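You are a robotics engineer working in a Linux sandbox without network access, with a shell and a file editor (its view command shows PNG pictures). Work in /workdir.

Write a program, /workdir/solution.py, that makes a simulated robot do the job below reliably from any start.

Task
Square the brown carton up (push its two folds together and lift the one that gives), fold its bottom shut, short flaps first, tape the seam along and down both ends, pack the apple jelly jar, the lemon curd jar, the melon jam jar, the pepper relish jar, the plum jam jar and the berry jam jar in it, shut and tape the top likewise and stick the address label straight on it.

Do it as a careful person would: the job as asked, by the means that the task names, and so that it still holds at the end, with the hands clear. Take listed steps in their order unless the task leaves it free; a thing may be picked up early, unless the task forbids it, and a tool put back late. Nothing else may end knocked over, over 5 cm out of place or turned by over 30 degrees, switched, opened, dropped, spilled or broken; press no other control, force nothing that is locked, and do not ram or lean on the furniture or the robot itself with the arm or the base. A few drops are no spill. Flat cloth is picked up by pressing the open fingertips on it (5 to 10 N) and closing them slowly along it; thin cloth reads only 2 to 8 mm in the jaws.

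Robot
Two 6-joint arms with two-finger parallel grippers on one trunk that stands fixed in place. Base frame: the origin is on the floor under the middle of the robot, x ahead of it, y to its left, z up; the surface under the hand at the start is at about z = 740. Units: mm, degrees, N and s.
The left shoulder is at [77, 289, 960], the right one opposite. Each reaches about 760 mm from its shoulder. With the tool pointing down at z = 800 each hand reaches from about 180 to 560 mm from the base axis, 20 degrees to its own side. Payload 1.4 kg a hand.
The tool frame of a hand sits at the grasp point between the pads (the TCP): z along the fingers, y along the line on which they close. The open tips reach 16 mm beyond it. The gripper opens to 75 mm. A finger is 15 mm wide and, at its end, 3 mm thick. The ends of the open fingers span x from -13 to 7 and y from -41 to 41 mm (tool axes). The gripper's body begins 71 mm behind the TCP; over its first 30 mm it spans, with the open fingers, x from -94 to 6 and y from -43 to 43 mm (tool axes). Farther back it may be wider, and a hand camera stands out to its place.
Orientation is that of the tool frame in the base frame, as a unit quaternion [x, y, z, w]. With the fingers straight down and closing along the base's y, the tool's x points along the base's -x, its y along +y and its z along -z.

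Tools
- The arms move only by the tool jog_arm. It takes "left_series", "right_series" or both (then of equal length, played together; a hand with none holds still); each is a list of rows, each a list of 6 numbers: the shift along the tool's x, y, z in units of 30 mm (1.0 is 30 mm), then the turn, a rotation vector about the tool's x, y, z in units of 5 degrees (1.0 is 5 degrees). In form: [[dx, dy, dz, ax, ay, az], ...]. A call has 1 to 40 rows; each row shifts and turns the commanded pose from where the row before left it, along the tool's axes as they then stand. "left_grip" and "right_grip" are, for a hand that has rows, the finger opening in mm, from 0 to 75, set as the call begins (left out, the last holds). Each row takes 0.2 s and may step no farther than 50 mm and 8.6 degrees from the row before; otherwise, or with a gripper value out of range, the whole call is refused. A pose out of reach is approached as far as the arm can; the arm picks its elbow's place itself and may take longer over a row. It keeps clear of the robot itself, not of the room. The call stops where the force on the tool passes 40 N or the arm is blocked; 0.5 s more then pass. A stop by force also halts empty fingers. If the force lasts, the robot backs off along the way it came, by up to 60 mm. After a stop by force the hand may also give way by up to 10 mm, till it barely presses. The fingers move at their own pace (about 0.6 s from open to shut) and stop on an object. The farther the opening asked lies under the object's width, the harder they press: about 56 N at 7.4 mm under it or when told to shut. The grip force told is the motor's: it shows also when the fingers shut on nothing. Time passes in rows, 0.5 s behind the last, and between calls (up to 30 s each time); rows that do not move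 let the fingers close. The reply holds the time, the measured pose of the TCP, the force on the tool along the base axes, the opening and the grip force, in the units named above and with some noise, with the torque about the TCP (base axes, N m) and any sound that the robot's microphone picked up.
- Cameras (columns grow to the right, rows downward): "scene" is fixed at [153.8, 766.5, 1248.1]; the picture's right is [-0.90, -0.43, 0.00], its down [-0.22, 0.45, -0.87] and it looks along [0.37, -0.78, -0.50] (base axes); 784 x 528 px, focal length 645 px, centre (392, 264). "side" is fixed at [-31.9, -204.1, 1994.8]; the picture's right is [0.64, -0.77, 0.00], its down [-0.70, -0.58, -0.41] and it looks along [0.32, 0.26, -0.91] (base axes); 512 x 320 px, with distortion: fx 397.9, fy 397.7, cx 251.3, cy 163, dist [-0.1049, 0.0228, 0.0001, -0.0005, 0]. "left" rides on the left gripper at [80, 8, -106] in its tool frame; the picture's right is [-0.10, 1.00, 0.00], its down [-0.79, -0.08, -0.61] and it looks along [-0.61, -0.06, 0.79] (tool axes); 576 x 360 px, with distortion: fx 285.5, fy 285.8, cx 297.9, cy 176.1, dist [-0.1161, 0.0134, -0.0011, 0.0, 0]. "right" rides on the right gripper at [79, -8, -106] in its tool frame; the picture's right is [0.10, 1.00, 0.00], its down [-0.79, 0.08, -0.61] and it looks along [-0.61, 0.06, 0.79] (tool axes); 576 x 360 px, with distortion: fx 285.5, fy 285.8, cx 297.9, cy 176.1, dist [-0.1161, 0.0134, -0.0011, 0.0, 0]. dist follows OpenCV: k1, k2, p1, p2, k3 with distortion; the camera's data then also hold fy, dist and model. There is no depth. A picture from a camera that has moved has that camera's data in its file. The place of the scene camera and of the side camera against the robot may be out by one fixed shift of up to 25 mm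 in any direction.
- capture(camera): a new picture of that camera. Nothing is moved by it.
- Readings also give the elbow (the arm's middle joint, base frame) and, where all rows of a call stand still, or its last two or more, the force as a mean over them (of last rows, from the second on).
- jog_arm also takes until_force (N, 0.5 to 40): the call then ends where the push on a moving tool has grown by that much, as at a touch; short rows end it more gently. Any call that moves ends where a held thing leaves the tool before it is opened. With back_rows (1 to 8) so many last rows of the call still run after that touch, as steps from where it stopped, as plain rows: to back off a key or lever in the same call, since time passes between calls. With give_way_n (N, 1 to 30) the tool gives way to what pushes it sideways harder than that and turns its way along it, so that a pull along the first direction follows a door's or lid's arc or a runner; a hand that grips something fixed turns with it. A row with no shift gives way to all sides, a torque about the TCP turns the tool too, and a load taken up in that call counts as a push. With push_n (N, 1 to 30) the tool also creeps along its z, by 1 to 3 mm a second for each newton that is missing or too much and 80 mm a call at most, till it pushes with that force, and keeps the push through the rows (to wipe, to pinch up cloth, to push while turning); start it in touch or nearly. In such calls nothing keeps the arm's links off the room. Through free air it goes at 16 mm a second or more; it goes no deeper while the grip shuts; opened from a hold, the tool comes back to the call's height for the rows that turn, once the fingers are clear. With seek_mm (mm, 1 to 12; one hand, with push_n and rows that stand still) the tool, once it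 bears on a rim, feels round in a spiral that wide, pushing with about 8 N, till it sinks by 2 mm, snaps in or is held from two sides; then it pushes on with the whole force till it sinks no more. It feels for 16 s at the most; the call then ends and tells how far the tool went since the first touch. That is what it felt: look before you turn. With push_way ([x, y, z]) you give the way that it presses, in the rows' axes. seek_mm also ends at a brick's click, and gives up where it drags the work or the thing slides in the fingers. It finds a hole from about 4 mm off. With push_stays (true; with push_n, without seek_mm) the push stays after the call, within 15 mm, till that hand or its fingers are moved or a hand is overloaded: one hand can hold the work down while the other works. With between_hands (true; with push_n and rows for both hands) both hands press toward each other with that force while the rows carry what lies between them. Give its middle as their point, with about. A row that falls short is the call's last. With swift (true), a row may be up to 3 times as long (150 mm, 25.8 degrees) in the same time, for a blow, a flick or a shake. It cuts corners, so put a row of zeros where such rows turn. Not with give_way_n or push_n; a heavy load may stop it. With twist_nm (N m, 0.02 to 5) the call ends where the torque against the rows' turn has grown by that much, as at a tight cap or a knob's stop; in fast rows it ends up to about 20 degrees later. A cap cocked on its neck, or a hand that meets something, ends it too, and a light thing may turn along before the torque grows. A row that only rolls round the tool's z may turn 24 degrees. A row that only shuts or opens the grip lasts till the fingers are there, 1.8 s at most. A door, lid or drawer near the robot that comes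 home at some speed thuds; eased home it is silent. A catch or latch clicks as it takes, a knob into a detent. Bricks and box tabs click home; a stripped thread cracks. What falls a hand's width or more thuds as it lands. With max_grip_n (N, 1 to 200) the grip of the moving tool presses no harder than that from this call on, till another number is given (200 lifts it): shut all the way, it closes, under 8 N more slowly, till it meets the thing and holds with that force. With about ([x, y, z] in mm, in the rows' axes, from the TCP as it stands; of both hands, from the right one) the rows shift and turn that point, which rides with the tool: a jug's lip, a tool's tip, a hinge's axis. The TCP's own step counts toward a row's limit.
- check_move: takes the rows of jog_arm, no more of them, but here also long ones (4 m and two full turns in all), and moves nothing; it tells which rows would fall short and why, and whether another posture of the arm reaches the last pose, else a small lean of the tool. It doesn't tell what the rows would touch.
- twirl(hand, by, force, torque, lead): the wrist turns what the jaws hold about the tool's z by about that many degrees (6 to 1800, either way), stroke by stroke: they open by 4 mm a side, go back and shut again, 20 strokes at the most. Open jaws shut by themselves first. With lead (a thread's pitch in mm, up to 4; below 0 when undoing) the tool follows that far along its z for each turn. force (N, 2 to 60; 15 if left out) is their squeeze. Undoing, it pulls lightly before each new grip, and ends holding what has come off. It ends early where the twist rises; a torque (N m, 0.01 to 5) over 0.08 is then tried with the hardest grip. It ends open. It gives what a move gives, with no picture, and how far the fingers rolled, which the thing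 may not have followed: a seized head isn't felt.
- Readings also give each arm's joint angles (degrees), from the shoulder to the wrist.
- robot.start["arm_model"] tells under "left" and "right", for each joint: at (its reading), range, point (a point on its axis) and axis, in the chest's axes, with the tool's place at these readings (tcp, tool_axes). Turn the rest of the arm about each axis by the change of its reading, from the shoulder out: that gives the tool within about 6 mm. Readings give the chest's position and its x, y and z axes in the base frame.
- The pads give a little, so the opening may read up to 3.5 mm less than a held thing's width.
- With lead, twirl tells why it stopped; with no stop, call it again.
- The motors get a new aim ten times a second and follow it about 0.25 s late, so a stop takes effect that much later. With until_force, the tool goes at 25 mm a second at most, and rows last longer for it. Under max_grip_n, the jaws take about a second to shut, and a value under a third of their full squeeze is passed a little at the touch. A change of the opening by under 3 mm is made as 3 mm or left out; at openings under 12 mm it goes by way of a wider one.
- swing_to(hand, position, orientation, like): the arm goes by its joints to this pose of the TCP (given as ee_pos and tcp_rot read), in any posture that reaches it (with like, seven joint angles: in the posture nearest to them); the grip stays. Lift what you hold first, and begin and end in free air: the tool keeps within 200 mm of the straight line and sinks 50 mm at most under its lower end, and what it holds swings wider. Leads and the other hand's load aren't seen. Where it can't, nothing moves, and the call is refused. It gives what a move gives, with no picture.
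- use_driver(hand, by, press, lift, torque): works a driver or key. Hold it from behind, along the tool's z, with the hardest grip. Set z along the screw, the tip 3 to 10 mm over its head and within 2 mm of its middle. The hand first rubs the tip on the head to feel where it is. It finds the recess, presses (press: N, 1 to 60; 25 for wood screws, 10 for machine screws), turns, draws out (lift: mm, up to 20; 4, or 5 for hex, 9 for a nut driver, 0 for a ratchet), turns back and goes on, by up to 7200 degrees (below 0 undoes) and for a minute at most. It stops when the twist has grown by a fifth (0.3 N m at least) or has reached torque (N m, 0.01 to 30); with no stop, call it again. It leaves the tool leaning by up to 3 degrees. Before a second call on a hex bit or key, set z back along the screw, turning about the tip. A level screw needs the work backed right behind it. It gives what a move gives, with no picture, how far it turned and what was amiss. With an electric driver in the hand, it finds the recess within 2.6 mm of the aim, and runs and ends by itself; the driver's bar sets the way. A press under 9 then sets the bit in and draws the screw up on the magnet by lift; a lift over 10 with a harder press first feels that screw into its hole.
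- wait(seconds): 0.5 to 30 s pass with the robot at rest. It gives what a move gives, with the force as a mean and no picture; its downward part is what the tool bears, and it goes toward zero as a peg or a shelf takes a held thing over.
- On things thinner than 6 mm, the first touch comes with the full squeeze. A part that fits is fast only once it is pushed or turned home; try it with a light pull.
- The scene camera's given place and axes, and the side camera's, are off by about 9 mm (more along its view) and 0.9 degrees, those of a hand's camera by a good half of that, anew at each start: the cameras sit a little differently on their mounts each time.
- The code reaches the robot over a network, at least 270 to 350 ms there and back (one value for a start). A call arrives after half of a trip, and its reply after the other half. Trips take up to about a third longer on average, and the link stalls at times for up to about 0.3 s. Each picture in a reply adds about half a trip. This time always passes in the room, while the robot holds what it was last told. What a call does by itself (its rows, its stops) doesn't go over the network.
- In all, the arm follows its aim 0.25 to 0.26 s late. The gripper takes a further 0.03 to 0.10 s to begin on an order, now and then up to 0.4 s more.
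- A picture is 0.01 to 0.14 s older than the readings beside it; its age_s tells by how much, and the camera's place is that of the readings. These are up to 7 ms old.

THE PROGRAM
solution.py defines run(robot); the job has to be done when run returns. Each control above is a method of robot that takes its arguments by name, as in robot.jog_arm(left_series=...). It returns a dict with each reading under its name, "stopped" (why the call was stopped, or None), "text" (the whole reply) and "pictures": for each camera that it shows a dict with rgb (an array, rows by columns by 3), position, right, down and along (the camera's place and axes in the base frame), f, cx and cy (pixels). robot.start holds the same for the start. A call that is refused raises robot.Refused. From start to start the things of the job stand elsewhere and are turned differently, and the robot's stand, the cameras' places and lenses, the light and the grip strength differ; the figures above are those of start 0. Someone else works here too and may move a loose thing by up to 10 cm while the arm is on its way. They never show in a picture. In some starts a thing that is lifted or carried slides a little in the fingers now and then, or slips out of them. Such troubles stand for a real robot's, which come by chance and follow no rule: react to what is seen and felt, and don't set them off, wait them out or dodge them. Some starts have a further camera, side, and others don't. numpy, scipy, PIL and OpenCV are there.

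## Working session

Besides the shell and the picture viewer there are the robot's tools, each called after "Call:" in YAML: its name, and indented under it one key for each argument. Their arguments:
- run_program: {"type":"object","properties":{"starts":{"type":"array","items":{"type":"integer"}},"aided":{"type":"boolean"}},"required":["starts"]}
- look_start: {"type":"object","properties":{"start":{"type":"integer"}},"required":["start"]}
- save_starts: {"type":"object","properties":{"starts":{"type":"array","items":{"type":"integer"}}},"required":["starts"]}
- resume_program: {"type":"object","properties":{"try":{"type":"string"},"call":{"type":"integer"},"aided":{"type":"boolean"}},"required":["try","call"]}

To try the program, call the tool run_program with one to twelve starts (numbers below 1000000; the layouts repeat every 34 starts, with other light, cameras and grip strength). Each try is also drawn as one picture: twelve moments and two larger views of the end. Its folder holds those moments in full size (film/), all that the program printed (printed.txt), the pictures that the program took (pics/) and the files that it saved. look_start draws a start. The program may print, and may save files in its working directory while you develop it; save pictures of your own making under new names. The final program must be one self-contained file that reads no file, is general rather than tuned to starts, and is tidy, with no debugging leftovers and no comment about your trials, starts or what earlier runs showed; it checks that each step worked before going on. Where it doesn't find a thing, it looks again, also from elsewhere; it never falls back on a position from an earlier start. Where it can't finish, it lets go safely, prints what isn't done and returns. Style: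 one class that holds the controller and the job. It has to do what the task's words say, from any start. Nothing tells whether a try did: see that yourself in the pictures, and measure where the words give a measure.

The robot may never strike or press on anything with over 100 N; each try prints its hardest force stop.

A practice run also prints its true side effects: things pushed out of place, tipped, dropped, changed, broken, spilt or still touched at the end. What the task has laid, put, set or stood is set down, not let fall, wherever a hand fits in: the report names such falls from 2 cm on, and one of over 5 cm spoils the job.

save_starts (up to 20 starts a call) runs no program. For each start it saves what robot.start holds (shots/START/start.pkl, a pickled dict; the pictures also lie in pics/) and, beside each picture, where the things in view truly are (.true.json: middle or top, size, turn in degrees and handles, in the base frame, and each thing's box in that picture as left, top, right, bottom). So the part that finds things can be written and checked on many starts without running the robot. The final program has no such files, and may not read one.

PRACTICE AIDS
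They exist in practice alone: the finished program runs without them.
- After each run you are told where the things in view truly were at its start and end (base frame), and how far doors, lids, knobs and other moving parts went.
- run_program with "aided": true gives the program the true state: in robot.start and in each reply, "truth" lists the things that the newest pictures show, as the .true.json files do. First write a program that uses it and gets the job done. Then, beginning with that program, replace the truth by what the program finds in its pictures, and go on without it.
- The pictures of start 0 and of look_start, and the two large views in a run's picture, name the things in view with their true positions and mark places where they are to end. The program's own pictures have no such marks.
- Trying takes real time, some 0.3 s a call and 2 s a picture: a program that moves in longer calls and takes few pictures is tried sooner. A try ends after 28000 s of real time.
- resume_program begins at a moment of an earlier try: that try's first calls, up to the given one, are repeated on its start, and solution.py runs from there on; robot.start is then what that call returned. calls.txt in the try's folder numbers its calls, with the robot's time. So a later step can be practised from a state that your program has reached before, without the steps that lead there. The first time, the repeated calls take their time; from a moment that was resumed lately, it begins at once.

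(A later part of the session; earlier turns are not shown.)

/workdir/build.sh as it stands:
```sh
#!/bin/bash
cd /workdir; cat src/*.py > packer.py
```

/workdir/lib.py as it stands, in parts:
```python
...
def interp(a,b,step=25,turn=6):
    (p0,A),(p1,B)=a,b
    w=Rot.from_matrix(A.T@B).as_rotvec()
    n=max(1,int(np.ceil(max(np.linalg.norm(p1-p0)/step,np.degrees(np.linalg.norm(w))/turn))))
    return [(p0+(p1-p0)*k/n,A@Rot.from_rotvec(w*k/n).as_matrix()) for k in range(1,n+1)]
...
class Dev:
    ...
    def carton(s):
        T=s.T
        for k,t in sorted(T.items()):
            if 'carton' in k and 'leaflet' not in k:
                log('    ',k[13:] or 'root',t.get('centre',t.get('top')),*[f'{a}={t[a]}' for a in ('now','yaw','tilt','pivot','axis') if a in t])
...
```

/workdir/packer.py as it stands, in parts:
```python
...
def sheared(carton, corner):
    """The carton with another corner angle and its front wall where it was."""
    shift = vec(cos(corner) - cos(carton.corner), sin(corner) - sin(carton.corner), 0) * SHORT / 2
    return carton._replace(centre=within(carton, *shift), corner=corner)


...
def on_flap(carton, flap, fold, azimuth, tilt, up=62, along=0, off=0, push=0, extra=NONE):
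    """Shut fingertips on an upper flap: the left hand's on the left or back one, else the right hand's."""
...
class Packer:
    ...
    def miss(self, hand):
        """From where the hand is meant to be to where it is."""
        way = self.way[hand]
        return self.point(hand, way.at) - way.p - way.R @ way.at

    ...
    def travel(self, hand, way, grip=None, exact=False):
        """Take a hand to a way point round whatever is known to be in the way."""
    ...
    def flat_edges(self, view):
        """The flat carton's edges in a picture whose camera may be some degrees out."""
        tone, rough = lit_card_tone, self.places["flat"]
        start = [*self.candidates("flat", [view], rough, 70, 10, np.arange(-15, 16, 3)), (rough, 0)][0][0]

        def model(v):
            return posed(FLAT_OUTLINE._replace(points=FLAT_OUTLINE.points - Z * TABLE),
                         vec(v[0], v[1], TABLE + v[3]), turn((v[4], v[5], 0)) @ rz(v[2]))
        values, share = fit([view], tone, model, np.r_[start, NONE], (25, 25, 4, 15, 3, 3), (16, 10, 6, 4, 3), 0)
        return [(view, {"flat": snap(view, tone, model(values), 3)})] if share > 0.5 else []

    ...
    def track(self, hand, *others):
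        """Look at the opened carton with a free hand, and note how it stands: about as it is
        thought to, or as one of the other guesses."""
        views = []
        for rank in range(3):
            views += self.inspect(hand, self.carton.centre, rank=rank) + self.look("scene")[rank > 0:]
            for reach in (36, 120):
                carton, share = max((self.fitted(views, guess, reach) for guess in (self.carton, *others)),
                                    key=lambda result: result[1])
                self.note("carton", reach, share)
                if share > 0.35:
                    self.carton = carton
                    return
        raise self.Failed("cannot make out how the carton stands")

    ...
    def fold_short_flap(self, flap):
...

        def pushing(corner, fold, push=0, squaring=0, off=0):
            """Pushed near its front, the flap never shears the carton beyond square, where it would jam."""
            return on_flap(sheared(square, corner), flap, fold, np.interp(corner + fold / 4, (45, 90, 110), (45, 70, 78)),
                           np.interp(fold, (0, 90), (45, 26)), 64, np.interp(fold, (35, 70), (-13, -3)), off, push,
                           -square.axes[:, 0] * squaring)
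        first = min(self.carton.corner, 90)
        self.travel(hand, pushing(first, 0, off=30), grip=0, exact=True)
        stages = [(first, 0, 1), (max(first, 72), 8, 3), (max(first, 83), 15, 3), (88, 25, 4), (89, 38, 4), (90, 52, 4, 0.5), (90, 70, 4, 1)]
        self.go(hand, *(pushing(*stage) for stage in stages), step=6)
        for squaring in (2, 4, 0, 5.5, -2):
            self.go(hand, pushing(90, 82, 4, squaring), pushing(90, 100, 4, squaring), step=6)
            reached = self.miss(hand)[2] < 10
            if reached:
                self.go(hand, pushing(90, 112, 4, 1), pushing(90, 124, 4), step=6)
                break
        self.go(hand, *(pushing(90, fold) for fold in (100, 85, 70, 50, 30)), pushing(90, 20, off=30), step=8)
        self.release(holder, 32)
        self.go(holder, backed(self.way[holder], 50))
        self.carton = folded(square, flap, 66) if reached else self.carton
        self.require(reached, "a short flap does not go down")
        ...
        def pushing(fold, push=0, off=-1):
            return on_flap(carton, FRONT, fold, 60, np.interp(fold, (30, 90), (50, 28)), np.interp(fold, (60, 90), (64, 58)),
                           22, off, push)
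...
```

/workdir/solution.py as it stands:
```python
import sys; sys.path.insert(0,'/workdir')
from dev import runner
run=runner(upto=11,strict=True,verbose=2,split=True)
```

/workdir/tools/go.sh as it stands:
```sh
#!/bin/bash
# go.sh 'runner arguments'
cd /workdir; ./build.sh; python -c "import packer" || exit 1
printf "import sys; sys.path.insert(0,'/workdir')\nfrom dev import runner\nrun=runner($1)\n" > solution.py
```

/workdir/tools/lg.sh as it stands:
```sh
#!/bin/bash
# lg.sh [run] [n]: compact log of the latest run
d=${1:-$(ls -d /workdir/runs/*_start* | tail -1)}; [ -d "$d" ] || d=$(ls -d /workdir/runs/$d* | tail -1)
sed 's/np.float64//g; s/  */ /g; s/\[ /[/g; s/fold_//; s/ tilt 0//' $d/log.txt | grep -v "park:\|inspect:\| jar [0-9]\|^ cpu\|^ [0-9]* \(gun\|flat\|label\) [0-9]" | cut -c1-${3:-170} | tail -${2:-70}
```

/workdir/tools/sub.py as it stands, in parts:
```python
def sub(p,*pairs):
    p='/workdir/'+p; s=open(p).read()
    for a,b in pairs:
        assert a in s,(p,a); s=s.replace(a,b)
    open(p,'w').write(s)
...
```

```bash
cd /workdir; cat tools/sub.py; python - <<'E'
import sys; sys.path.insert(0,'tools')
from sub import *
sub('70_shutting','''np.interp(fold, (0, 90), (45, 26)), 64, np.interp(fold, (35, 70), (-13, -3)), off, push,''','''np.interp(fold, (0, 90), (45, 26)), 64, np.interp(fold, (35, 75), (-30, 3)), off, push,''')
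sub('70_shutting','''        stages = [(first, 0, 1), (max(first, 72), 8, 3), (max(first, 83), 15, 3), (88, 25, 4), (89, 38, 4), (90, 52, 4, 0.5), (90, 70, 4, 1)]
        self.go(hand, *(pushing(*stage) for stage in stages), step=6)
''','''        stages = [(0, 0, 1), (60, 5, 2), (72, 13, 3), (77, 25, 4), (80, 38, 4), (83, 52, 4), (87, 70, 4, 1)]
        self.go(hand, *(pushing(max(first, corner), *stage) for corner, *stage in stages), step=6)
''')
sub('70_shutting','''reached = self.miss(hand)[2] < 10''','''reached = self.miss(hand)[2] < 10 and np.linalg.norm(self.miss(hand)) < 18''')
sub('55_watching','''share > 0.35''','''share > 0.5''')
E
tools/go.sh "upto=11,strict=True,verbose=2,split=True"
```

```text
def sub(p,*pairs):
    p='/workdir/'+p; s=open(p).read()
    for a,b in pairs:
        assert a in s,(p,a); s=s.replace(a,b)
    open(p,'w').write(s)
def cut(p,a,b,new):
    "replace from the start of a up to the start of b (None: end of file)"
    p='/workdir/'+p; s=open(p).read(); i=s.index(a); j=s.index(b,i+1) if b else len(s); open(p,'w').write(s[:i]+new+s[j:])Traceback (most recent call last):
  File "<stdin>", line 3, in <module>
  File "/workdir/tools/sub.py", line 2, in sub
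    p='/workdir/'+p; s=open(p).read()
                       ~~~~^^^
FileNotFoundError: [Errno 2] No such file or directory: '/workdir/70_shutting'
```

Call:
resume_program:
  try: "095_start0"
  call: 241
  aided: true

```text
start 0: the program ran to its end; ended at 791 s after 75 calls; force stops 0; side effects: parcel right bottom is still touched; picture: runs/098_start0/film.png
truly, at the start (base frame, mm): brown carton middle [380.0, 230.0, 742.0], turned -90.0 degrees; apple jelly jar middle [265.0, -85.0, 761.0], turned -99.0 degrees; brown carton inside top [335.0, 230.0, 818.0], turned -90.0 degrees; lemon curd jar middle [234.0, -181.0, 761.0], turned -174.0 degrees; melon jam jar middle [347.0, -85.0, 761.0], turned -81.0 degrees; pepper relish jar middle [356.0, -225.0, 761.0], turned -9.0 degrees; plum jam jar middle [450.0, -66.0, 761.0], turned -143.0 degrees; berry jam jar middle [552.0, 11.0, 761.0], turned 52.0 degrees; address label middle [550.0, -160.0, 815.0], turned -90.0 degrees; brown carton back bottom flap middle [291.0, 80.0, 751.0], turned to 0.0 degrees (shut 90.0, open 0.0); brown carton back wall middle [380.0, 80.0, 751.0], turned to 178.0 degrees (shut 90.0, open 0.0); brown carton right bottom flap middle [295.0, 50.0, 744.0], turned to -0.0 degrees (shut 90.0, open 0.0); brown carton right wall middle [380.0, 50.0, 744.0], turned to 2.0 degrees (shut 90.0, open 0.0); brown carton front bottom flap middle [291.0, 230.0, 742.0], turned to 0.0 degrees (shut 90.0, open 0.0); brown carton back top flap middle [469.0, 80.0, 751.0], turned to 0.0 degrees (shut 90.0, open 0.0); brown carton left bottom flap middle [295.0, 260.0, 748.0], turned to 0.0 degrees (shut 90.0, open 0.0)
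truly, at the end (base frame, mm): brown carton middle [332.0, -10.0, 866.0], turned -87.0 degrees; apple jelly jar middle [366.0, -499.0, 761.0], turned 151.0 degrees; brown carton inside top [409.0, -6.0, 911.0], turned -87.0 degrees; melon jam jar middle [363.0, -413.0, 761.0], turned -131.0 degrees; pepper relish jar middle [286.0, -572.0, 761.0], turned -38.0 degrees; plum jam jar middle [279.0, -496.0, 761.0], turned 86.0 degrees; berry jam jar middle [281.0, -402.0, 761.0], turned 62.0 degrees; address label middle [550.0, -160.0, 815.0], turned -90.0 degrees; brown carton front bottom flap middle [331.0, -10.0, 955.0], turned to -1.1 degrees (shut 90.0, open 0.0); brown carton right bottom flap middle [416.0, -118.0, 946.0], turned to 29.9 degrees (shut 90.0, open 0.0); brown carton right wall middle [411.0, -136.0, 866.0], turned to 71.8 degrees (shut 90.0, open 0.0); brown carton back bottom flap middle [486.0, -49.0, 955.0], turned to -8.0 degrees (shut 90.0, open 0.0); brown carton left bottom flap middle [402.0, 77.0, 951.0], turned to 0.0 degrees (shut 90.0, open 0.0); brown carton back wall middle [480.0, -49.0, 866.0], turned to 108.2 degrees (shut 90.0, open 0.0); brown carton left wall middle [402.0, 77.0, 866.0], turned to 71.8 degrees (shut 90.0, open 0.0); brown carton right top flap middle [411.0, -136.0, 782.0], turned to 0.4 degrees (shut 90.0, open 0.0)
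truly, parts that move: brown carton back bottom flap turns from 90 (shut) to 0 (open) degrees: 0 at the start, -8 to 1.2 on the way, -8 at the end; brown carton back wall turns from 90 (shut) to 0 (open) degrees: 178 at the start, 76.2 to 178 on the way, 108.2 at the end; brown carton right bottom flap turns from 90 (shut) to 0 (open) degrees: -0 at the start, -0 to 30.4 on the way, 29.9 at the end; brown carton right wall turns from 90 (shut) to 0 (open) degrees: 2 at the start, 2 to 103.8 on the way, 71.8 at the end; brown carton front bottom flap turns from 90 (shut) to 0 (open) degrees: 0 at the start, -3 to 0.1 on the way, -1.1 at the end; brown carton back top flap turns from 90 (shut) to 0 (open) degrees: 0 at the start, 0 to 0.1 on the way, 0.1 at the end; brown carton left bottom flap turns from 90 (shut) to 0 (open) degrees: 0 at the start, 0 to 0 on the way, 0 at the end; brown carton right top flap turns from 90 (shut) to 0 (open) degrees: 0.4 at the start, 0.4 to 0.4 on the way, 0.4 at the end
```

```bash
cd /workdir; tools/lg.sh "" 130
```

```text
resumed /workdir/runs/095_start0/5.state 0.6
== 5 fold the bottom's right flap
 245 carton 36 0.83
 E 245 track [373.7 -80.6 866.5] yaw 0.4 corner 45 [1.2 -0.4 -1.6 2.5]
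 T track [373.2 -79.3 866. ] yaw 0.3 corner 45 bb=1 fb=0 lb=0 rb=0
 247 nip:1690 l [319.9 43. 1011.6] miss [1.8 -1.4 -0.1] op 32.3
 248 nip:1690 l [318.8 43.7 1007.9] miss [0.7 -0.8 -3.8] op 32.3
 249 nip:1690 l [317.2 44.4 1012. ] miss [-1. -0.1 0.2] op 32.3
 250 nip:1691 l [317.3 19.4 975.7] miss [-1. -0.6 1.7] op 32.3
 251 take:1442 l [317. 18.5 975.5] miss [-1.3 -1.5 1.5] op 2.6
 251 take left carton's flap 2.6 miss [-1.3 -1.5 1.5]
 252 short_flap:1711 r [335.4 -205.9 977.1] miss [-1. -0.4 -0.9] op 0.0
 T [375.7 -79.5 866.1] yaw -0.0 corner 46 bb=1 fb=0 lb=0 lt=0 rb=0
 254 short_flap:1713 r [359.3 -181.8 976.7] miss [1.7 2.5 -1.3] op 0.0
 T [375.2 -79.9 866.1] yaw -0.1 corner 46 bb=1 fb=0 lb=0 rb=0 rt=0
 256 short_flap:1713 r [378.7 -152.7 974.4] miss [-1.2 0.6 -4.2] op 0.0
 T [395.8 -54.4 866.1] yaw 1.0 corner 68 bb=0 fb=-1 lb=0 rb=8 rt=0
 258 short_flap:1713 r [382.4 -137.1 973.1] miss [-1.3 -3.1 -5. ] op 0.0
 T [400.3 -37.6 866.1] yaw 1.1 corner 81 bb=-1 fb=-1 lb=0 rb=11 rt=0
 260 short_flap:1713 r [382.7 -119.5 969.7] miss [-1.2 -2. -6.1] op 0.0
 T [400.2 -16.6 866.1] yaw 1.4 corner 97 bb=-1 fb=-1 lb=0 rb=14 rt=0
 262 short_flap:1713 r [387.4 -113.1 962.5] miss [2.8 -10.1 -7.5] op 0.0
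 T [398.4 -8.4 866.1] yaw 1.4 corner 104 bb=-1 fb=-1 lb=0 rb=14 rt=0
 264 short_flap:1713 r [391.8 -110.5 957.5] miss [3.8 -21.2 -3. ] op 0.0
 T [399.2 -7.8 866.1] yaw 1.3 corner 104 bb=-1 fb=-1 lb=0 rb=15 rt=0
 266 short_flap:1713 r [400.4 -106.5 948.3] miss [7.4 -29.4 3.9] op 0.0
 T [402.1 -6. 866. ] yaw 1.8 corner 102 bb=-1 fb=-2 lb=0 rb=20 rt=0
 268 short_flap:1715 r [405.3 -104.8 941.2] miss [12.3 -32.8 9.4] op 0.0
 T [403.3 -4.9 866. ] yaw 2.0 corner 102 bb=-1 fb=-2 lb=0 rb=24 rt=0
 270 short_flap:1715 r [412.2 -106.2 929.8] miss [19.3 -36.6 18. ] op 0.0
 T [404.1 -4.1 866. ] yaw 2.0 corner 101 bb=-1 fb=-3 lb=0 rb=26 rt=0
 272 short_flap:1715 r [414.3 -102.3 934.7] miss [21.3 -30.3 2.8] op 0.0
 T [404.2 -4. 866. ] yaw 2.0 corner 101 bb=-1 fb=-3 lb=0 rb=27 rt=0
 274 short_flap:1715 r [416.6 -104.6 928.3] miss [23.6 -35. 16.6] op 0.0
 T [403.9 -2.9 866. ] yaw 2.4 corner 100 bb=-1 fb=-3 lb=0 rb=27 rt=0
 276 short_flap:1715 r [409.8 -106.1 927.2] miss [16.8 -34.1 -4.6] op 0.0
 T [403.8 -2.9 866. ] yaw 2.3 corner 100 bb=-1 fb=-3 lb=0 rb=27 rt=0
 278 short_flap:1715 r [409. -106.7 925.5] miss [16. -37.2 13.8] op 0.0
 T [403.7 -3. 866. ] yaw 2.3 corner 100 bb=-1 fb=-3 lb=0 rb=27 rt=0
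 280 short_flap:1715 r [414.2 -101.4 933.5] miss [21.3 -29.4 1.7] op 0.0
 T [403.8 -2.5 866. ] yaw 2.3 corner 100 bb=-1 fb=-3 lb=0 rb=28 rt=0
 282 short_flap:1715 r [421.1 -102.2 925.9] miss [28.2 -32.7 14.1] op 0.0
 T [403. -0.3 866. ] yaw 3.0 corner 100 bb=-1 fb=-3 lb=0 rb=28 rt=0
 284 short_flap:1715 r [400.4 -107.4 922.6] miss [7.5 -35.4 -9.2] op 0.0
 T [402.8 -0.2 866. ] yaw 2.8 corner 100 bb=-1 fb=-3 lb=0 rb=28 rt=0
 286 short_flap:1715 r [400.8 -108.2 920.9] miss [7.9 -38.6 9.1] op 0.0
 T [402.8 -0. 866. ] yaw 2.8 corner 100 bb=-1 fb=-3 lb=0 rb=28 rt=0
 288 short_flap:1718 r [404.8 -109.1 914.4] miss [11.9 -37.7 16. ] op 0.0
 T [404.3 0.1 866. ] yaw 3.1 corner 100 bb=-1 fb=-3 lb=0 rb=30 rt=0
 290 short_flap:1718 r [408.4 -107.7 913.6] miss [15.4 -31.7 27.9] op 0.0
 T [406.6 0.2 866. ] yaw 3.8 corner 99 bb=-1 fb=-3 lb=0 rb=30 rt=0
 292 short_flap:1720 r [403.5 -109.5 914.9] miss [10.6 -39.9 3.2] op 0.0
 T [402.2 1. 866.6] yaw 3.4 corner 98 bb=-1 fb=-2 lb=0 rb=30 rt=0
 294 short_flap:1720 r [399.8 -106.8 921.8] miss [6.9 -35.6 -6.7] op 0.0
 T [401.6 1.1 866.7] yaw 3.3 corner 98 bb=-1 fb=-2 lb=0 rb=30 rt=0
 296 short_flap:1720 r [396.2 -103.2 932.6] miss [3.2 -26.1 -11.8] op 0.0
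 T [401.2 0.9 866.8] yaw 3.1 corner 98 bb=-1 fb=-2 lb=0 rb=26 rt=0
 298 short_flap:1720 r [391.2 -101.6 957.5] miss [3.8 -10.6 -4.6] op 0.0
 T [401.4 -4. 866.6] yaw 3.1 corner 95 bb=-1 fb=-1 lb=0 rb=21 rt=0
 300 short_flap:1720 r [382.5 -115.2 969.8] miss [-0.8 -5.1 -4.1] op 0.0
 T [401.8 -23.4 866.1] yaw 2.9 corner 80 bb=-1 fb=-1 lb=0 rb=19 rt=0
 302 short_flap:1720 r [381.8 -150.9 984. ] miss [-1.8 -1.9 -3.5] op 0.0
 T [400.1 -31.2 866.1] yaw 2.9 corner 75 bb=-2 fb=-1 ft=0 lb=0 rb=16
 304 release:1449 l [318.5 21.9 972.9] miss [0.2 1.9 -1.1] op 31.7
 305 short_flap:1722 l [317.6 46.4 1019. ] miss [-0.5 -0.8 3.1] op 31.7
 T end [400.4 -31.4 866.1] yaw 2.8 corner 75 bb=-2 fb=-1 lb=0 rb=16 rt=0
MARK 6 call 307 t 768.0
== 6 fold the bottom's left flap
 311 carton 36 0.35
 311 carton 120 0.57
 E 311 track [401.1 -31.3 866.5] yaw 2.7 corner 76 [2.5 66. -0.6 1. ]
 T track [400.5 -30.8 866.1] yaw 2.8 corner 75 bb=-2 fb=-1 lb=0 lt=0 rb=16
 313 nip:1690 r [328.6 -111.8 1008.9] miss [-1.4 -0.9 -2.8] op 32.0
 314 nip:1690 r [329.4 -111.7 1012.7] miss [-0.6 -0.8 0.9] op 32.0
 315 nip:1691 r [335. -83.2 988.2] miss [6.1 3.2 14.2] op 32.0
 315 take right carton's flap 32.0 miss [6.1 3.2 14.2]
 315 TROUBLE fold the bottom's left flap the right hand's fingers did not get about the carton's flap
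 at ['<lambda>:1999', 'short_flap:1699', 'nip:1692', 'take:1441', 'require:924']
 T trouble [402.8 -28. 866.1] yaw 3.1 corner 72 bb=-8 fb=-1 lb=0 rb=30 rt=0
```

```bash
cd /workdir; cat > tools/sub.py <<'E'
import glob
def _p(p): return p if p.startswith('/') else ('/workdir/'+p if '.' in p else glob.glob(f'/workdir/src/{p}*')[0])
def sub(p,*pairs):
    p=_p(p); s=open(p).read()
    if pairs and isinstance(pairs[0],str): pairs=list(zip(pairs[::2],pairs[1::2]))
    for a,b in pairs:
        assert a in s,(p,a); assert s.count(a)==1,('many',p,a); s=s.replace(a,b)
    open(p,'w').write(s)
def cut(p,a,b,new):
    "replace from the start of a up to the start of b (None: end of file)"
    p=_p(p); s=open(p).read(); i=s.index(a); j=s.index(b,i+1) if b else len(s); open(p,'w').write(s[:i]+new+s[j:])
E
python - <<'E' && tools/go.sh "upto=11,strict=True,verbose=2,split=True" && echo ok
import sys; sys.path.insert(0,'tools')
from sub import *
sub('70','''64, np.interp(fold, (35, 70), (-13, -3)), off, push,''','''64, np.interp(fold, (35, 75), (-30, 3)), off, push,''')
sub('70','''        stages = [(first, 0, 1), (max(first, 72), 8, 3), (max(first, 83), 15, 3), (88, 25, 4), (89, 38, 4), (90, 52, 4, 0.5), (90, 70, 4, 1)]
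        self.go(hand, *(pushing(*stage) for stage in stages), step=6)
''','''        stages = [(0, 0, 1), (60, 5, 2), (72, 13, 3), (77, 25, 4), (80, 38, 4), (83, 52, 4), (87, 70, 4, 1)]
        self.go(hand, *(pushing(max(first, corner), *stage) for corner, *stage in stages), step=6)
''')
sub('70','''reached = self.miss(hand)[2] < 10''','''reached = self.miss(hand)[2] < 10 and np.linalg.norm(self.miss(hand)) < 18''')
sub('55','''share > 0.35''','''share > 0.5''')
E
```

```text
ok
```

Call:
resume_program:
  try: "095_start0"
  call: 241
  aided: true

```text
start 0: the program ran to its end; ended at 767 s after 65 calls; force stops 0; side effects: none; picture: runs/099_start0/film.png
truly, at the start (base frame, mm): brown carton middle [380.0, 230.0, 742.0], turned -90.0 degrees; apple jelly jar middle [265.0, -85.0, 761.0], turned -99.0 degrees; brown carton inside top [335.0, 230.0, 818.0], turned -90.0 degrees; lemon curd jar middle [234.0, -181.0, 761.0], turned -174.0 degrees; melon jam jar middle [347.0, -85.0, 761.0], turned -81.0 degrees; pepper relish jar middle [356.0, -225.0, 761.0], turned -9.0 degrees; plum jam jar middle [450.0, -66.0, 761.0], turned -143.0 degrees; berry jam jar middle [552.0, 11.0, 761.0], turned 52.0 degrees; address label middle [550.0, -160.0, 815.0], turned -90.0 degrees; brown carton back bottom flap middle [291.0, 80.0, 751.0], turned to 0.0 degrees (shut 90.0, open 0.0); brown carton back wall middle [380.0, 80.0, 751.0], turned to 178.0 degrees (shut 90.0, open 0.0); brown carton right bottom flap middle [295.0, 50.0, 744.0], turned to -0.0 degrees (shut 90.0, open 0.0); brown carton right wall middle [380.0, 50.0, 744.0], turned to 2.0 degrees (shut 90.0, open 0.0); brown carton front bottom flap middle [291.0, 230.0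, 742.0], turned to 0.0 degrees (shut 90.0, open 0.0); brown carton back top flap middle [469.0, 80.0, 751.0], turned to 0.0 degrees (shut 90.0, open 0.0); brown carton left bottom flap middle [295.0, 260.0, 748.0], turned to 0.0 degrees (shut 90.0, open 0.0)
truly, at the end (base frame, mm): brown carton middle [344.0, -17.0, 866.0], turned -84.0 degrees; apple jelly jar middle [366.0, -499.0, 761.0], turned 151.0 degrees; brown carton inside top [420.0, -8.0, 911.0], turned -84.0 degrees; lemon curd jar middle [443.0, -419.0, 761.0], turned 96.0 degrees; melon jam jar middle [363.0, -413.0, 761.0], turned -131.0 degrees; pepper relish jar middle [286.0, -572.0, 761.0], turned -38.0 degrees; plum jam jar middle [279.0, -496.0, 761.0], turned 86.0 degrees; berry jam jar middle [281.0, -402.0, 761.0], turned 62.0 degrees; address label middle [550.0, -160.0, 815.0], turned -90.0 degrees; brown carton right bottom flap middle [425.0, -154.0, 950.0], turned to 13.8 degrees (shut 90.0, open 0.0); brown carton front bottom flap middle [343.0, -17.0, 955.0], turned to -1.4 degrees (shut 90.0, open 0.0); brown carton left bottom flap middle [399.0, 50.0, 951.0], turned to 0.0 degrees (shut 90.0, open 0.0); brown carton right wall middle [421.0, -162.0, 866.0], turned to 51.9 degrees (shut 90.0, open 0.0); brown carton back bottom flap middle [481.0, -94.0, 955.0], turned to -7.8 degrees (shut 90.0, open 0.0); brown carton left wall middle [399.0, 50.0, 866.0], turned to 51.9 degrees (shut 90.0, open 0.0); brown carton back wall middle [475.0, -95.0, 866.0], turned to 128.1 degrees (shut 90.0, open 0.0)
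truly, parts that move: brown carton back bottom flap turns from 90 (shut) to 0 (open) degrees: 0 at the start, -18.6 to 1.2 on the way, -7.8 at the end; brown carton back wall turns from 90 (shut) to 0 (open) degrees: 178 at the start, 122.7 to 178 on the way, 128.1 at the end; brown carton right bottom flap turns from 90 (shut) to 0 (open) degrees: -0 at the start, -0 to 28.2 on the way, 13.8 at the end; brown carton right wall turns from 90 (shut) to 0 (open) degrees: 2 at the start, 2 to 57.3 on the way, 51.9 at the end; brown carton front bottom flap turns from 90 (shut) to 0 (open) degrees: 0 at the start, -5.1 to 0.1 on the way, -1.4 at the end; brown carton back top flap turns from 90 (shut) to 0 (open) degrees: 0 at the start, 0 to 0.1 on the way, 0.1 at the end; brown carton left bottom flap turns from 90 (shut) to 0 (open) degrees: 0 at the start, 0 to 0 on the way, 0 at the end; brown carton right top flap turns from 90 (shut) to 0 (open) degrees: 0.4 at the start, -0.8 to 0.4 on the way, -0.8 at the end
```

```bash
cd /workdir; tools/lg.sh "" 150 | awk 'NR>9' | sed 's/ op 0.0//' | paste -sd' ' | sed 's/ \([0-9][0-9][0-9] [a-z_]*:\)/\n\1/g; s/ ==/\n==/g' | cut -c1-260
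```

```text
251 take:1442 l [317.7 19.5 975.8] miss [-0.6 -0.9 1.8] op 2.6  251 take left carton's flap 2.6 miss [-0.6 -0.9 1.8] 
252 short_flap:1711 r [323.4 -192.9 976.6] miss [-0.6 0.2 -1.4]  T [376.7 -79.5 866.1] yaw -0.0 corner 45 bb=1 fb=0 lb=0 lt=0 rb=0 
254 short_flap:1711 r [322.5 -192.2 974. ] miss [-1.5 0.8 -4. ]  T [376.7 -79.5 866.1] yaw -0.0 corner 45 bb=1 fb=0 lb=0 lt=0 rb=0 
256 short_flap:1711 r [323.4 -192. 979.1] miss [-0.5 1.1 1.1]  T [376.7 -79.5 866.1] yaw -0.0 corner 45 bb=1 fb=-1 lb=0 lt=0 rb=0 
258 short_flap:1713 r [349. -170.3 978. ] miss [3.8 1.6 -0. ]  T [376.2 -80.1 866.1] yaw -0.1 corner 46 bb=1 fb=-1 lb=0 rb=0 rt=0 
260 short_flap:1713 r [356.8 -159. 975.1] miss [-0.8 0.2 -3.5]  T [387.7 -71.8 866.6] yaw 1.0 corner 53 bb=0 fb=-1 lb=0 rb=4 rt=0 
262 short_flap:1713 r [357.9 -145.9 971.3] miss [-7.3 -3.5 -7.1]  T [396.6 -65.2 866.6] yaw 2.2 corner 57 bb=-2 fb=-2 lb=0 rb=8 rt=0 
264 short_flap:1713 r [351.5 -132.8 962.6] miss [-17.4 -7.2 -13.2]  T [402.2 -61.1 866.5] yaw 3.0 corner 57 bb=-4 fb=-2 lb=0 rb=11 rt=0 
266 short_flap:1713 r [353.9 -129.6 956. ] miss [-19.2 -19.3 -14. ]  T [404.7 -60. 866.5] yaw 3.3 corner 56 bb=-5 fb=-3 lb=0 rb=12 rt=0 
268 short_flap:1713 r [360.6 -126.2 949. ] miss [-24.2 -29.7 -11.5]  T [407.3 -58.8 866.1] yaw 4.2 corner 54 bb=-8 fb=-3 lb=0 rb=16 rt=0 
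270 short_flap:1713 r [368. -120.6 941.3] miss [-29.6 -40. -3. ]  T [411.9 -56.4 866. ] yaw 5.1 corner 51 bb=-13 fb=-4 lb=0 rb=22 
272 short_flap:1715 r [371. -118.1 936.7] miss [-27.8 -46.5 4.8]  T [413.7 -55.1 866. ] yaw 5.7 corner 50 bb=-16 fb=-4 lb=0 rb=25 
274 short_flap:1715 r [372.6 -120.2 928.5] miss [-26.2 -51. 16.7]  T [414.8 -54.6 866. ] yaw 5.6 corner 50 bb=-17 fb=-5 lb=0 rb=27 
276 short_flap:1715 r [371.9 -120. 928.9] miss [-26.9 -48.4 -2.9]  T [414.8 -54.5 866. ] yaw 5.7 corner 49 bb=-17 fb=-5 lb=0 rb=27 
278 short_flap:1715 r [372.8 -119.7 928. ] miss [-26. -50.6 16.3]  T [415.4 -54.1 865.9] yaw 5.7 corner 49 bb=-17 fb=-5 lb=0 rb=27 
280 short_flap:1715 r [372.6 -119.4 929. ] miss [-26.3 -47.8 -2.9]  T [415.2 -54.1 866. ] yaw 5.7 corner 49 bb=-17 fb=-5 lb=0 rb=26 
282 short_flap:1715 r [373.3 -120.2 926. ] miss [-25.5 -51.1 14.3]  T [415.1 -54.2 866. ] yaw 5.7 corner 49 bb=-18 fb=-5 lb=0 rb=27 
284 short_flap:1715 r [372.6 -120.6 926.5] miss [-26.2 -49. -5.3]  T [415.3 -54.1 866. ] yaw 5.8 corner 49 bb=-18 fb=-5 lb=0 rb=27 
286 short_flap:1715 r [373.5 -120. 925.4] miss [-25.4 -50.9 13.7]  T [415.4 -53.2 865.9] yaw 5.8 corner 49 bb=-18 fb=-5 lb=0 rb=27 
288 short_flap:1715 r [373.8 -118.4 926.8] miss [-25.1 -46.8 -5. ]  T [415.6 -52.9 866. ] yaw 5.9 corner 49 bb=-17 fb=-5 lb=0 rb=27 
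290 short_flap:1715 r [374.7 -120.5 923.5] miss [-24.1 -51.3 11.8]  T [415.3 -52.9 865.9] yaw 5.8 corner 49 bb=-18 fb=-5 lb=0 rb=28 
292 short_flap:1720 r [374. -122.1 921.9] miss [-24.8 -52.9 10.2]  T [415.3 -52.9 865.9] yaw 5.8 corner 49 bb=-19 fb=-5 lb=0 rb=28 
294 short_flap:1720 r [373.6 -121. 923.5] miss [-25.3 -50.2 -5.1]  T [415.3 -52.9 866. ] yaw 5.8 corner 49 bb=-18 fb=-5 lb=0 rb=28 
296 short_flap:1720 r [373.2 -120.6 928.5] miss [-21.6 -43.9 -15.9]  T [415.1 -52.8 866.1] yaw 5.9 corner 49 bb=-15 fb=-5 lb=0 rb=23 
298 short_flap:1720 r [371.3 -109.5 956. ] miss [-7.1 -18.9 -6. ]  T [414.7 -51.8 866.1] yaw 5.5 corner 51 bb=-12 fb=-5 lb=0 rb=21 
300 short_flap:1720 r [363.8 -110.9 972.2] miss [-2.3 -1.2 -1.7]  T [411.4 -54.2 866.6] yaw 4.7 corner 52 bb=-8 fb=-4 lb=0 rb=15 
302 short_flap:1720 r [365.1 -150.3 984.9] miss [-1.2 -1.6 -2.5]  T [408.2 -55.6 867.7] yaw 4.2 tilt 1 corner 52 bb=-8 fb=-3 lb=0 rb=14 
304 release:1449 l [321.7 20.5 973.6] miss [3.5 0.1 -0.4] op 31.7 
305 short_flap:1722 l [318.5 47. 1019.2] miss [0.4 -0.6 3.3] op 31.7  305 TROUBLE fold the bottom's right flap a short flap does not go down  at ['<lambda>:1998', 'short_flap:1724', 'require:924']  T trouble [406.6 -54.1 866.1] yaw 6.6 corner 52 bb=-8 fb=-1 lb
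```

```bash
cd /workdir
python - <<'E' && tools/go.sh "upto=11,strict=True,verbose=2,split=True" && echo ok
import sys; sys.path.insert(0,'tools')
from sub import *
cut('70','''        def pushing(corner, fold, push=0, squaring=0, off=0):''','''        for squaring in''','''        def pushing(corner, fold, push=0, squaring=0, off=0):
            """With two fingertips on it, the flap and its wall stay in line with the hand."""
            return on_flap(sheared(square, corner), flap, fold, 90 + SIDE[holder] * (corner - 90), np.interp(fold, (0, 90), (45, 24)),
                           62, np.interp(fold, (35, 70), (-6, 0)), off, push, -square.axes[:, 0] * squaring)
        first = min(self.carton.corner, 90)
        self.travel(hand, pushing(first, 0, off=30), grip=48, exact=True)
        stages = [(0, 0, 1), (65, 4, 2), (80, 8, 2.5), (90, 15, 3), (90, 30, 3.5), (90, 50, 4), (90, 70, 4, 1)]
        self.go(hand, *(pushing(max(first, corner), *stage) for corner, *stage in stages), step=6)
''')
E
cat > tools/lc.sh <<'E'
#!/bin/bash
# lc.sh [run] [n]: log with the truth on the same line as the move
/workdir/tools/lg.sh "$1" 2000 300 | sed 's/ op 0.0//; s/ [flrb]t=[-0-9]*//g' | python3 -c "
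import sys,re
o=[]
for l in sys.stdin:
    l=l.rstrip()
    if l.startswith(' T [') and o: o[-1]+=' |'+l[2:]
    else: o.append(l)
print('\n'.join(re.sub(r'(-?\d\d\d?)\.\d?(?=[ \]])',r'\1',l)[:${3:-200}] for l in o[-${2:-60}:]))"
E
chmod +x tools/lc.sh
```

```text
ok
```

Call:
resume_program:
  try: "095_start0"
  call: 241
  aided: true

```text
start 0: the program ran to its end; ended at 1061 s after 230 calls; force stops 0; side effects: parcel gun is still touched; picture: runs/100_start0/film.png
truly, at the start (base frame, mm): brown carton middle [380.0, 230.0, 742.0], turned -90.0 degrees; apple jelly jar middle [265.0, -85.0, 761.0], turned -99.0 degrees; brown carton inside top [335.0, 230.0, 818.0], turned -90.0 degrees; lemon curd jar middle [234.0, -181.0, 761.0], turned -174.0 degrees; melon jam jar middle [347.0, -85.0, 761.0], turned -81.0 degrees; pepper relish jar middle [356.0, -225.0, 761.0], turned -9.0 degrees; plum jam jar middle [450.0, -66.0, 761.0], turned -143.0 degrees; berry jam jar middle [552.0, 11.0, 761.0], turned 52.0 degrees; address label middle [550.0, -160.0, 815.0], turned -90.0 degrees; brown carton back bottom flap middle [291.0, 80.0, 751.0], turned to 0.0 degrees (shut 90.0, open 0.0); brown carton back wall middle [380.0, 80.0, 751.0], turned to 178.0 degrees (shut 90.0, open 0.0); brown carton right bottom flap middle [295.0, 50.0, 744.0], turned to -0.0 degrees (shut 90.0, open 0.0); brown carton right wall middle [380.0, 50.0, 744.0], turned to 2.0 degrees (shut 90.0, open 0.0); brown carton front bottom flap middle [291.0, 230.0, 742.0], turned to 0.0 degrees (shut 90.0, open 0.0); brown carton back top flap middle [469.0, 80.0, 751.0], turned to 0.0 degrees (shut 90.0, open 0.0); brown carton left bottom flap middle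 [295.0, 260.0, 748.0], turned to 0.0 degrees (shut 90.0, open 0.0)
truly, at the end (base frame, mm): brown carton middle [251.0, -62.0, 866.0], turned -67.0 degrees; apple jelly jar middle [366.0, -499.0, 761.0], turned 151.0 degrees; brown carton inside top [322.0, -33.0, 911.0], turned -67.0 degrees; lemon curd jar middle [443.0, -419.0, 761.0], turned 96.0 degrees; melon jam jar middle [363.0, -413.0, 761.0], turned -131.0 degrees; pepper relish jar middle [286.0, -572.0, 761.0], turned -38.0 degrees; plum jam jar middle [279.0, -496.0, 761.0], turned 86.0 degrees; berry jam jar middle [281.0, -402.0, 761.0], turned 62.0 degrees; address label middle [550.0, -160.0, 815.0], turned -90.0 degrees; red tape gun middle [385.0, 175.0, 1133.0], turned -74.0 degrees; brown carton front bottom flap middle [251.0, -63.0, 955.0], turned to -0.5 degrees (shut 90.0, open 0.0); brown carton back bottom flap middle [381.0, -16.0, 952.0], turned to 24.2 degrees (shut 90.0, open 0.0); brown carton left bottom flap middle [295.0, 28.0, 921.0], turned to 77.5 degrees (shut 90.0, open 0.0); brown carton right bottom flap middle [352.0, -101.0, 901.0], turned to 108.0 degrees (shut 90.0, open 0.0); brown carton right wall middle [365.0, -135.0, 866.0], turned to 87.3 degrees (shut 90.0, open 0.0); brown carton left wall middle [282.0, 63.0, 866.0], turned to 87.3 degrees (shut 90.0, open 0.0)
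truly, parts that move: brown carton back bottom flap turns from 90 (shut) to 0 (open) degrees: 0 at the start, 0 to 58.9 on the way, 24.2 at the end; brown carton back wall turns from 90 (shut) to 0 (open) degrees: 178 at the start, 89.7 to 178 on the way, 92.7 at the end; brown carton right bottom flap turns from 90 (shut) to 0 (open) degrees: -0 at the start, -0 to 126.5 on the way, 108 at the end; brown carton right wall turns from 90 (shut) to 0 (open) degrees: 2 at the start, 2 to 90.3 on the way, 87.3 at the end; brown carton front bottom flap turns from 90 (shut) to 0 (open) degrees: 0 at the start, -1 to 0.1 on the way, -0.5 at the end; brown carton back top flap turns from 90 (shut) to 0 (open) degrees: 0 at the start, -2 to 0.8 on the way, -1.6 at the end; brown carton left bottom flap turns from 90 (shut) to 0 (open) degrees: 0 at the start, 0 to 134.7 on the way, 77.5 at the end; brown carton right top flap turns from 90 (shut) to 0 (open) degrees: 0.4 at the start, 0.4 to 0.4 on the way, 0.4 at the end
```

```bash
cd /workdir; tools/lc.sh "" 100 | awk 'NR>9'
```

```text
 342 release:1449 r [323 -96 971] miss [0.2 2.3 -2.6] op 31.7
 343 short_flap:1721 r [323 -125 1016] miss [-0.3 0.5 0.7] op 31.7
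 T end [400 -29 866] yaw 0.6 corner 87 bb=1 fb=-1 lb=74 rb=80
MARK 7 call 345 t 828.0
== 7 fold the bottom's back flap
 350 carton 36 0.52
 E 350 track [400 -29 866] yaw 0.8 corner 87 [67 66 0.9 1.7]
 T track [400 -29 866 ] yaw 0.6 corner 87 bb=1 fb=-1 lb=74 rb=80
 351 back_flap:1732 l [412 80 960] miss [-1. 0.7 1.1]
 352 back_flap:1732 l [413 80 958] miss [-0.7 0.1 -0.4]
 353 back_flap:1733 l [410 56 938] miss [-2.7 0.6 1.7]
 354 back_flap:1733 l [408 50 925] miss [-4.3 1.6 -2.9] | [400 -29 865] yaw 0.7 corner 87 bb=1 fb=-1 lb=90 rb=80
 356 back_flap:1733 l [407 50 919] miss [-4.8 3.3 -3.4] | [400 -29 865] yaw 0.7 corner 87 bb=1 fb=-1 lb=106 rb=80
 358 back_flap:1734 r [375 -48 992] miss [0. -0.8 -3.1] op 74.9
 359 back_flap:1735 r [376 -44 963] miss [0.8 0.2 -2.3] op 74.9
 360 back_flap:1735 r [375 -43 965] miss [-0.5 1.5 -0.4] op 74.9
 361 back_flap:1735 r [374 -43 965] miss [-0.6 1.1 -0.5] op 74.9
 362 back_flap:1736 r [373 -39 938] miss [-2.2 -1.2 -1.9] op 74 | [400 -29 865] yaw 0.6 corner 87 bb=1 fb=-1 lb=108 rb=80
 364 back_flap:1736 r [371 -36 926] miss [-3.8 -2.6 -2.8] op 74 | [400 -29 865] yaw 0.6 corner 87 bb=0 fb=-1 lb=108 rb=82
 366 back_flap:1736 r [371 -35 912] miss [-3.5 -5.7 -6.3] op 74 | [400 -29 865] yaw 0.6 corner 87 bb=0 fb=-1 lb=109 rb=95
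 368 back_flap:1738 l [413 116 968] miss [0.3 -0.4 0.5]
 369 nip:1690 l [474 102 986 ] miss [-0.6 -1.3 1.2] op 32.0
 370 nip:1690 l [474 102 984] miss [-0.4 -1. -0.1] op 32.0
 371 nip:1691 l [476 62 965] miss [0.1 0.1 -2.7] op 32.0
 372 take:1442 l [475 61 965] miss [-0.2 -0.3 -2.2] op 2.6
 372 take left carton's flap 2.6 miss [-0.2 -0.3 -2.2]
 373 back_flap:1740 l [465 63 965] miss [-1.9 2. -2. ] op 2.6 | [399 -27 866] yaw 1.0 corner 87 bb=8 fb=0 lb=97 rb=96
 375 back_flap:1740 l [455 64 964] miss [-3.3 2.8 -0.3] op 2.6 | [398 -27 866] yaw 1.3 tilt 1 corner 87 bb=17 fb=0 lb=98 rb=96
 377 back_flap:1740 l [448 64 960] miss [-2.7 2.5 -0.6] op 2.6 | [398 -27 866] yaw 1.3 tilt 1 corner 87 bb=28 fb=0 lb=98 rb=96
 379 back_flap:1740 l [440 64 955] miss [-2.9 2.7 -0.7] op 2.6 | [398 -27 866] yaw 1.6 corner 87 bb=38 fb=0 lb=98 rb=96
 381 back_flap:1740 l [434 64 949] miss [-2.7 3.3 -0.5] op 2.6 | [398 -27 866] yaw 1.7 corner 87 bb=48 fb=0 lb=98 rb=96
 383 back_flap:1740 l [430 64 941] miss [-2.6 3. -1.1] op 2.6 | [398 -27 865] yaw 1.5 corner 87 bb=59 fb=0 lb=98 rb=96
 385 back_flap:1741 r [374 -29 931] miss [-0.5 0. -4.4] op 74 | [397 -29 866] yaw 1.2 tilt 1 corner 87 bb=59 fb=0 lb=97 rb=96
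 387 back_flap:1741 r [374 -59 995] miss [-1.6 0.2 -0.4] op 74 | [398 -29 866] yaw 1.5 tilt 1 corner 87 bb=59 fb=0 lb=96 rb=96
 389 back_flap:1741 r [377 -178 1015] miss [-0.3 0.8 -0.3] op 74 | [398 -29 866] yaw 1.4 tilt 1 corner 87 bb=59 fb=0 lb=96 rb=96
 391 back_flap:1742 l [438 59 955] miss [1.1 -1.9 5.5] op 2.6 | [405 -33 871] yaw 1.2 tilt 3 corner 87 bb=48 fb=0 lb=85 rb=90
 393 back_flap:1742 l [446 60 962] miss [1.1 -1.3 4.7] op 2.6 | [406 -32 869] yaw 1.5 tilt 3 corner 87 bb=36 fb=0 lb=82 rb=90
 395 release:1449 l [444 60 961 ] miss [-0.8 -1.3 3.6] op 29.7
 396 back_flap:1744 l [434 102 973] miss [0.2 -0.4 2.9] op 29.7
 T end [407 -32 865] yaw 2.2 corner 87 bb=33 fb=0 lb=81 rb=90
MARK 8 call 398 t 917.6
== 8 fold the bottom's front flap
 403 carton 36 0.58
 E 403 track [409 -31 866] yaw 2.6 corner 87 [83 83 -1.8 34]
 T track [407 -32 866 ] yaw 2.2 corner 87 bb=33 fb=0 lb=81 rb=90
 404 front_flap:1751 l [479 -19 983] miss [-0.8 -1.7 -0.1]
 405 front_flap:1751 l [479 -19 983] miss [-0.5 -1.5 -0.3]
 406 front_flap:1751 l [478 -18 982 ] miss [-1.5 -0.7 -1.5]
 407 front_flap:1752 l [463 -12 965 ] miss [3.3 5.8 -6. ] | [403 -31 866 ] yaw 3.1 corner 87 bb=34 fb=0 lb=81 rb=90
 409 front_flap:1752 l [440 -15 952] miss [-9.3 3.6 -12] | [393 -32 866 ] yaw 3.0 corner 87 bb=48 fb=0 lb=84 rb=90
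 411 front_flap:1752 l [438 -15 950] miss [-1.1 3.8 -3. ] | [392 -32 866 ] yaw 3.0 corner 87 bb=51 fb=0 lb=85 rb=90
 413 front_flap:1752 l [437 -16 948] miss [5.5 3.5 7.4] | [392 -32 866 ] yaw 3.0 corner 87 bb=54 fb=0 lb=86 rb=90
 415 front_flap:1752 l [442 -18 940] miss [14 2.2 14] | [392 -32 866 ] yaw 3.0 corner 87 bb=59 fb=0 lb=86 rb=90
 420 carton 36 0.64
 E 420 track [392 -34 866] yaw 3.6 corner 86 [89 89 1.4 91]
 T track [392 -32 865] yaw 3.0 corner 87 bb=59 fb=0 lb=86 rb=90
 421 front_flap:1758 l [422 -3.9 929] miss [10 -1.1 3.2] | [335 -26 866 ] yaw 9.1 corner 87 bb=33 fb=0 lb=81 rb=90
 424 front_flap:1763 r [285 -57 980] miss [0.1 0.1 -1.4]
 425 front_flap:1765 r [364 -64 940] miss [-4.4 -11 -14] l [383 16 896] miss [-28 19 -29] op 0.0 | [307 -35 866] yaw 18 corner 87 bb=26 fb=0 lb=79 rb=90
 427 front_flap:1766 l [402 21 917] miss [-11 19 -29] | [313 -36 866 ] yaw 21 corner 87 bb=26 fb=0 lb=79 rb=89
 429 front_flap:1766 l [427 14 963] miss [0.3 0.9 -6.4]
 430 front_flap:1767 l [427 103 1008] miss [0.5 0.7 -1.1]
 431 front_flap:1768 r [368 -64 924] miss [-5.6 -11 -14] | [323 -36 865] yaw 24 corner 87 bb=26 fb=0 lb=79 rb=90
 433 front_flap:1768 r [363 -64 906] miss [-11 -12 -17] | [321 -34 865] yaw 23 corner 87 bb=24 fb=0 lb=78 rb=108
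 435 front_flap:1769 r [370 -56 940] miss [-1.4 -4. -6. ] | [320 -34 865] yaw 22 corner 87 bb=24 fb=0 lb=78 rb=108
 437 front_flap:1769 r [356 -54 968] miss [0.1 -1.1 -0. ]
 438 front_flap:1769 r [331 -54 989] miss [-0.2 0.9 1. ]
 T end [320 -34 865] yaw 22 corner 87 bb=24 fb=0 lb=78 rb=108
MARK 9 call 440 t 999.7
== 9 tack the bottom
 442 approach:1405 l [340 462 818] miss [-0.9 -1.2 -1. ] op 74.9
 443 approach:1405 l [341 463 820] miss [-0.3 0.3 1.1] op 74.9
 444 locate gun 24 True [403 443 -28] moved [-1.6 -2.8 1.2] err [5.5 -1.4 1.1]
 445 take_gun:1777 l [337 459 745 ] miss [-2.1 -0.2 0.2] op 74.9
 446 take_gun:1777 l [341 460 745] miss [1.7 1.8 1. ] op 74.9
 447 take_gun:1777 l [339 458 743] miss [-0.7 -0.8 -1. ] op 74.9
 448 take:1442 l [339 459 743] miss [-0.2 -0.1 -1. ] op 21.8
 448 take left gun 21 miss [-1.2 -0.7 -1.9]
 449 take_gun:1780 l [340 459 764] miss [0.3 -0. -0.2] op 21 | [320 -35 866] yaw 22 corner 87 bb=24 fb=0 rb=108
 451 tack:1836 l [381 183 979] miss [3. -1.9 2.8] op 21 | [319 -35 865] yaw 22 corner 87 bb=24 fb=0 lb=78 rb=108 | [320 -34 865] yaw 22 corner 87 bb=24 fb=0 lb=78 rb=108 | [320 -34 865] yaw 22 corner 
 458 carton 36 0.08
 458 carton 120 0.16 | [320 -35 865] yaw 22 corner 87 bb=24 fb=0 lb=78 rb=108 | [320 -35 865] yaw 22 corner 87 bb=24 fb=0 lb=78 rb=108
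 464 carton 36 0.06
 464 carton 120 0.48 | [320 -34 865] yaw 22 corner 87 bb=24 fb=0 lb=78 rb=108 | [320 -34 865] yaw 22 corner 87 bb=24 fb=0 lb=78 rb=108
 470 carton 36 0.1
 470 carton 120 0.5
 E 470 track [392 -34 866] yaw 3.6 corner 86 [85 85 50 50]
 T track [320 -34 865] yaw 22 corner 87 bb=24 fb=0 lb=78 rb=108
 470 TROUBLE tack the bottom cannot make out how the carton stands
 at ['tack:1837', 'track:1435']
 T trouble [320 -34 865] yaw 22 corner 87 bb=24 fb=0 lb=78 rb=108
```

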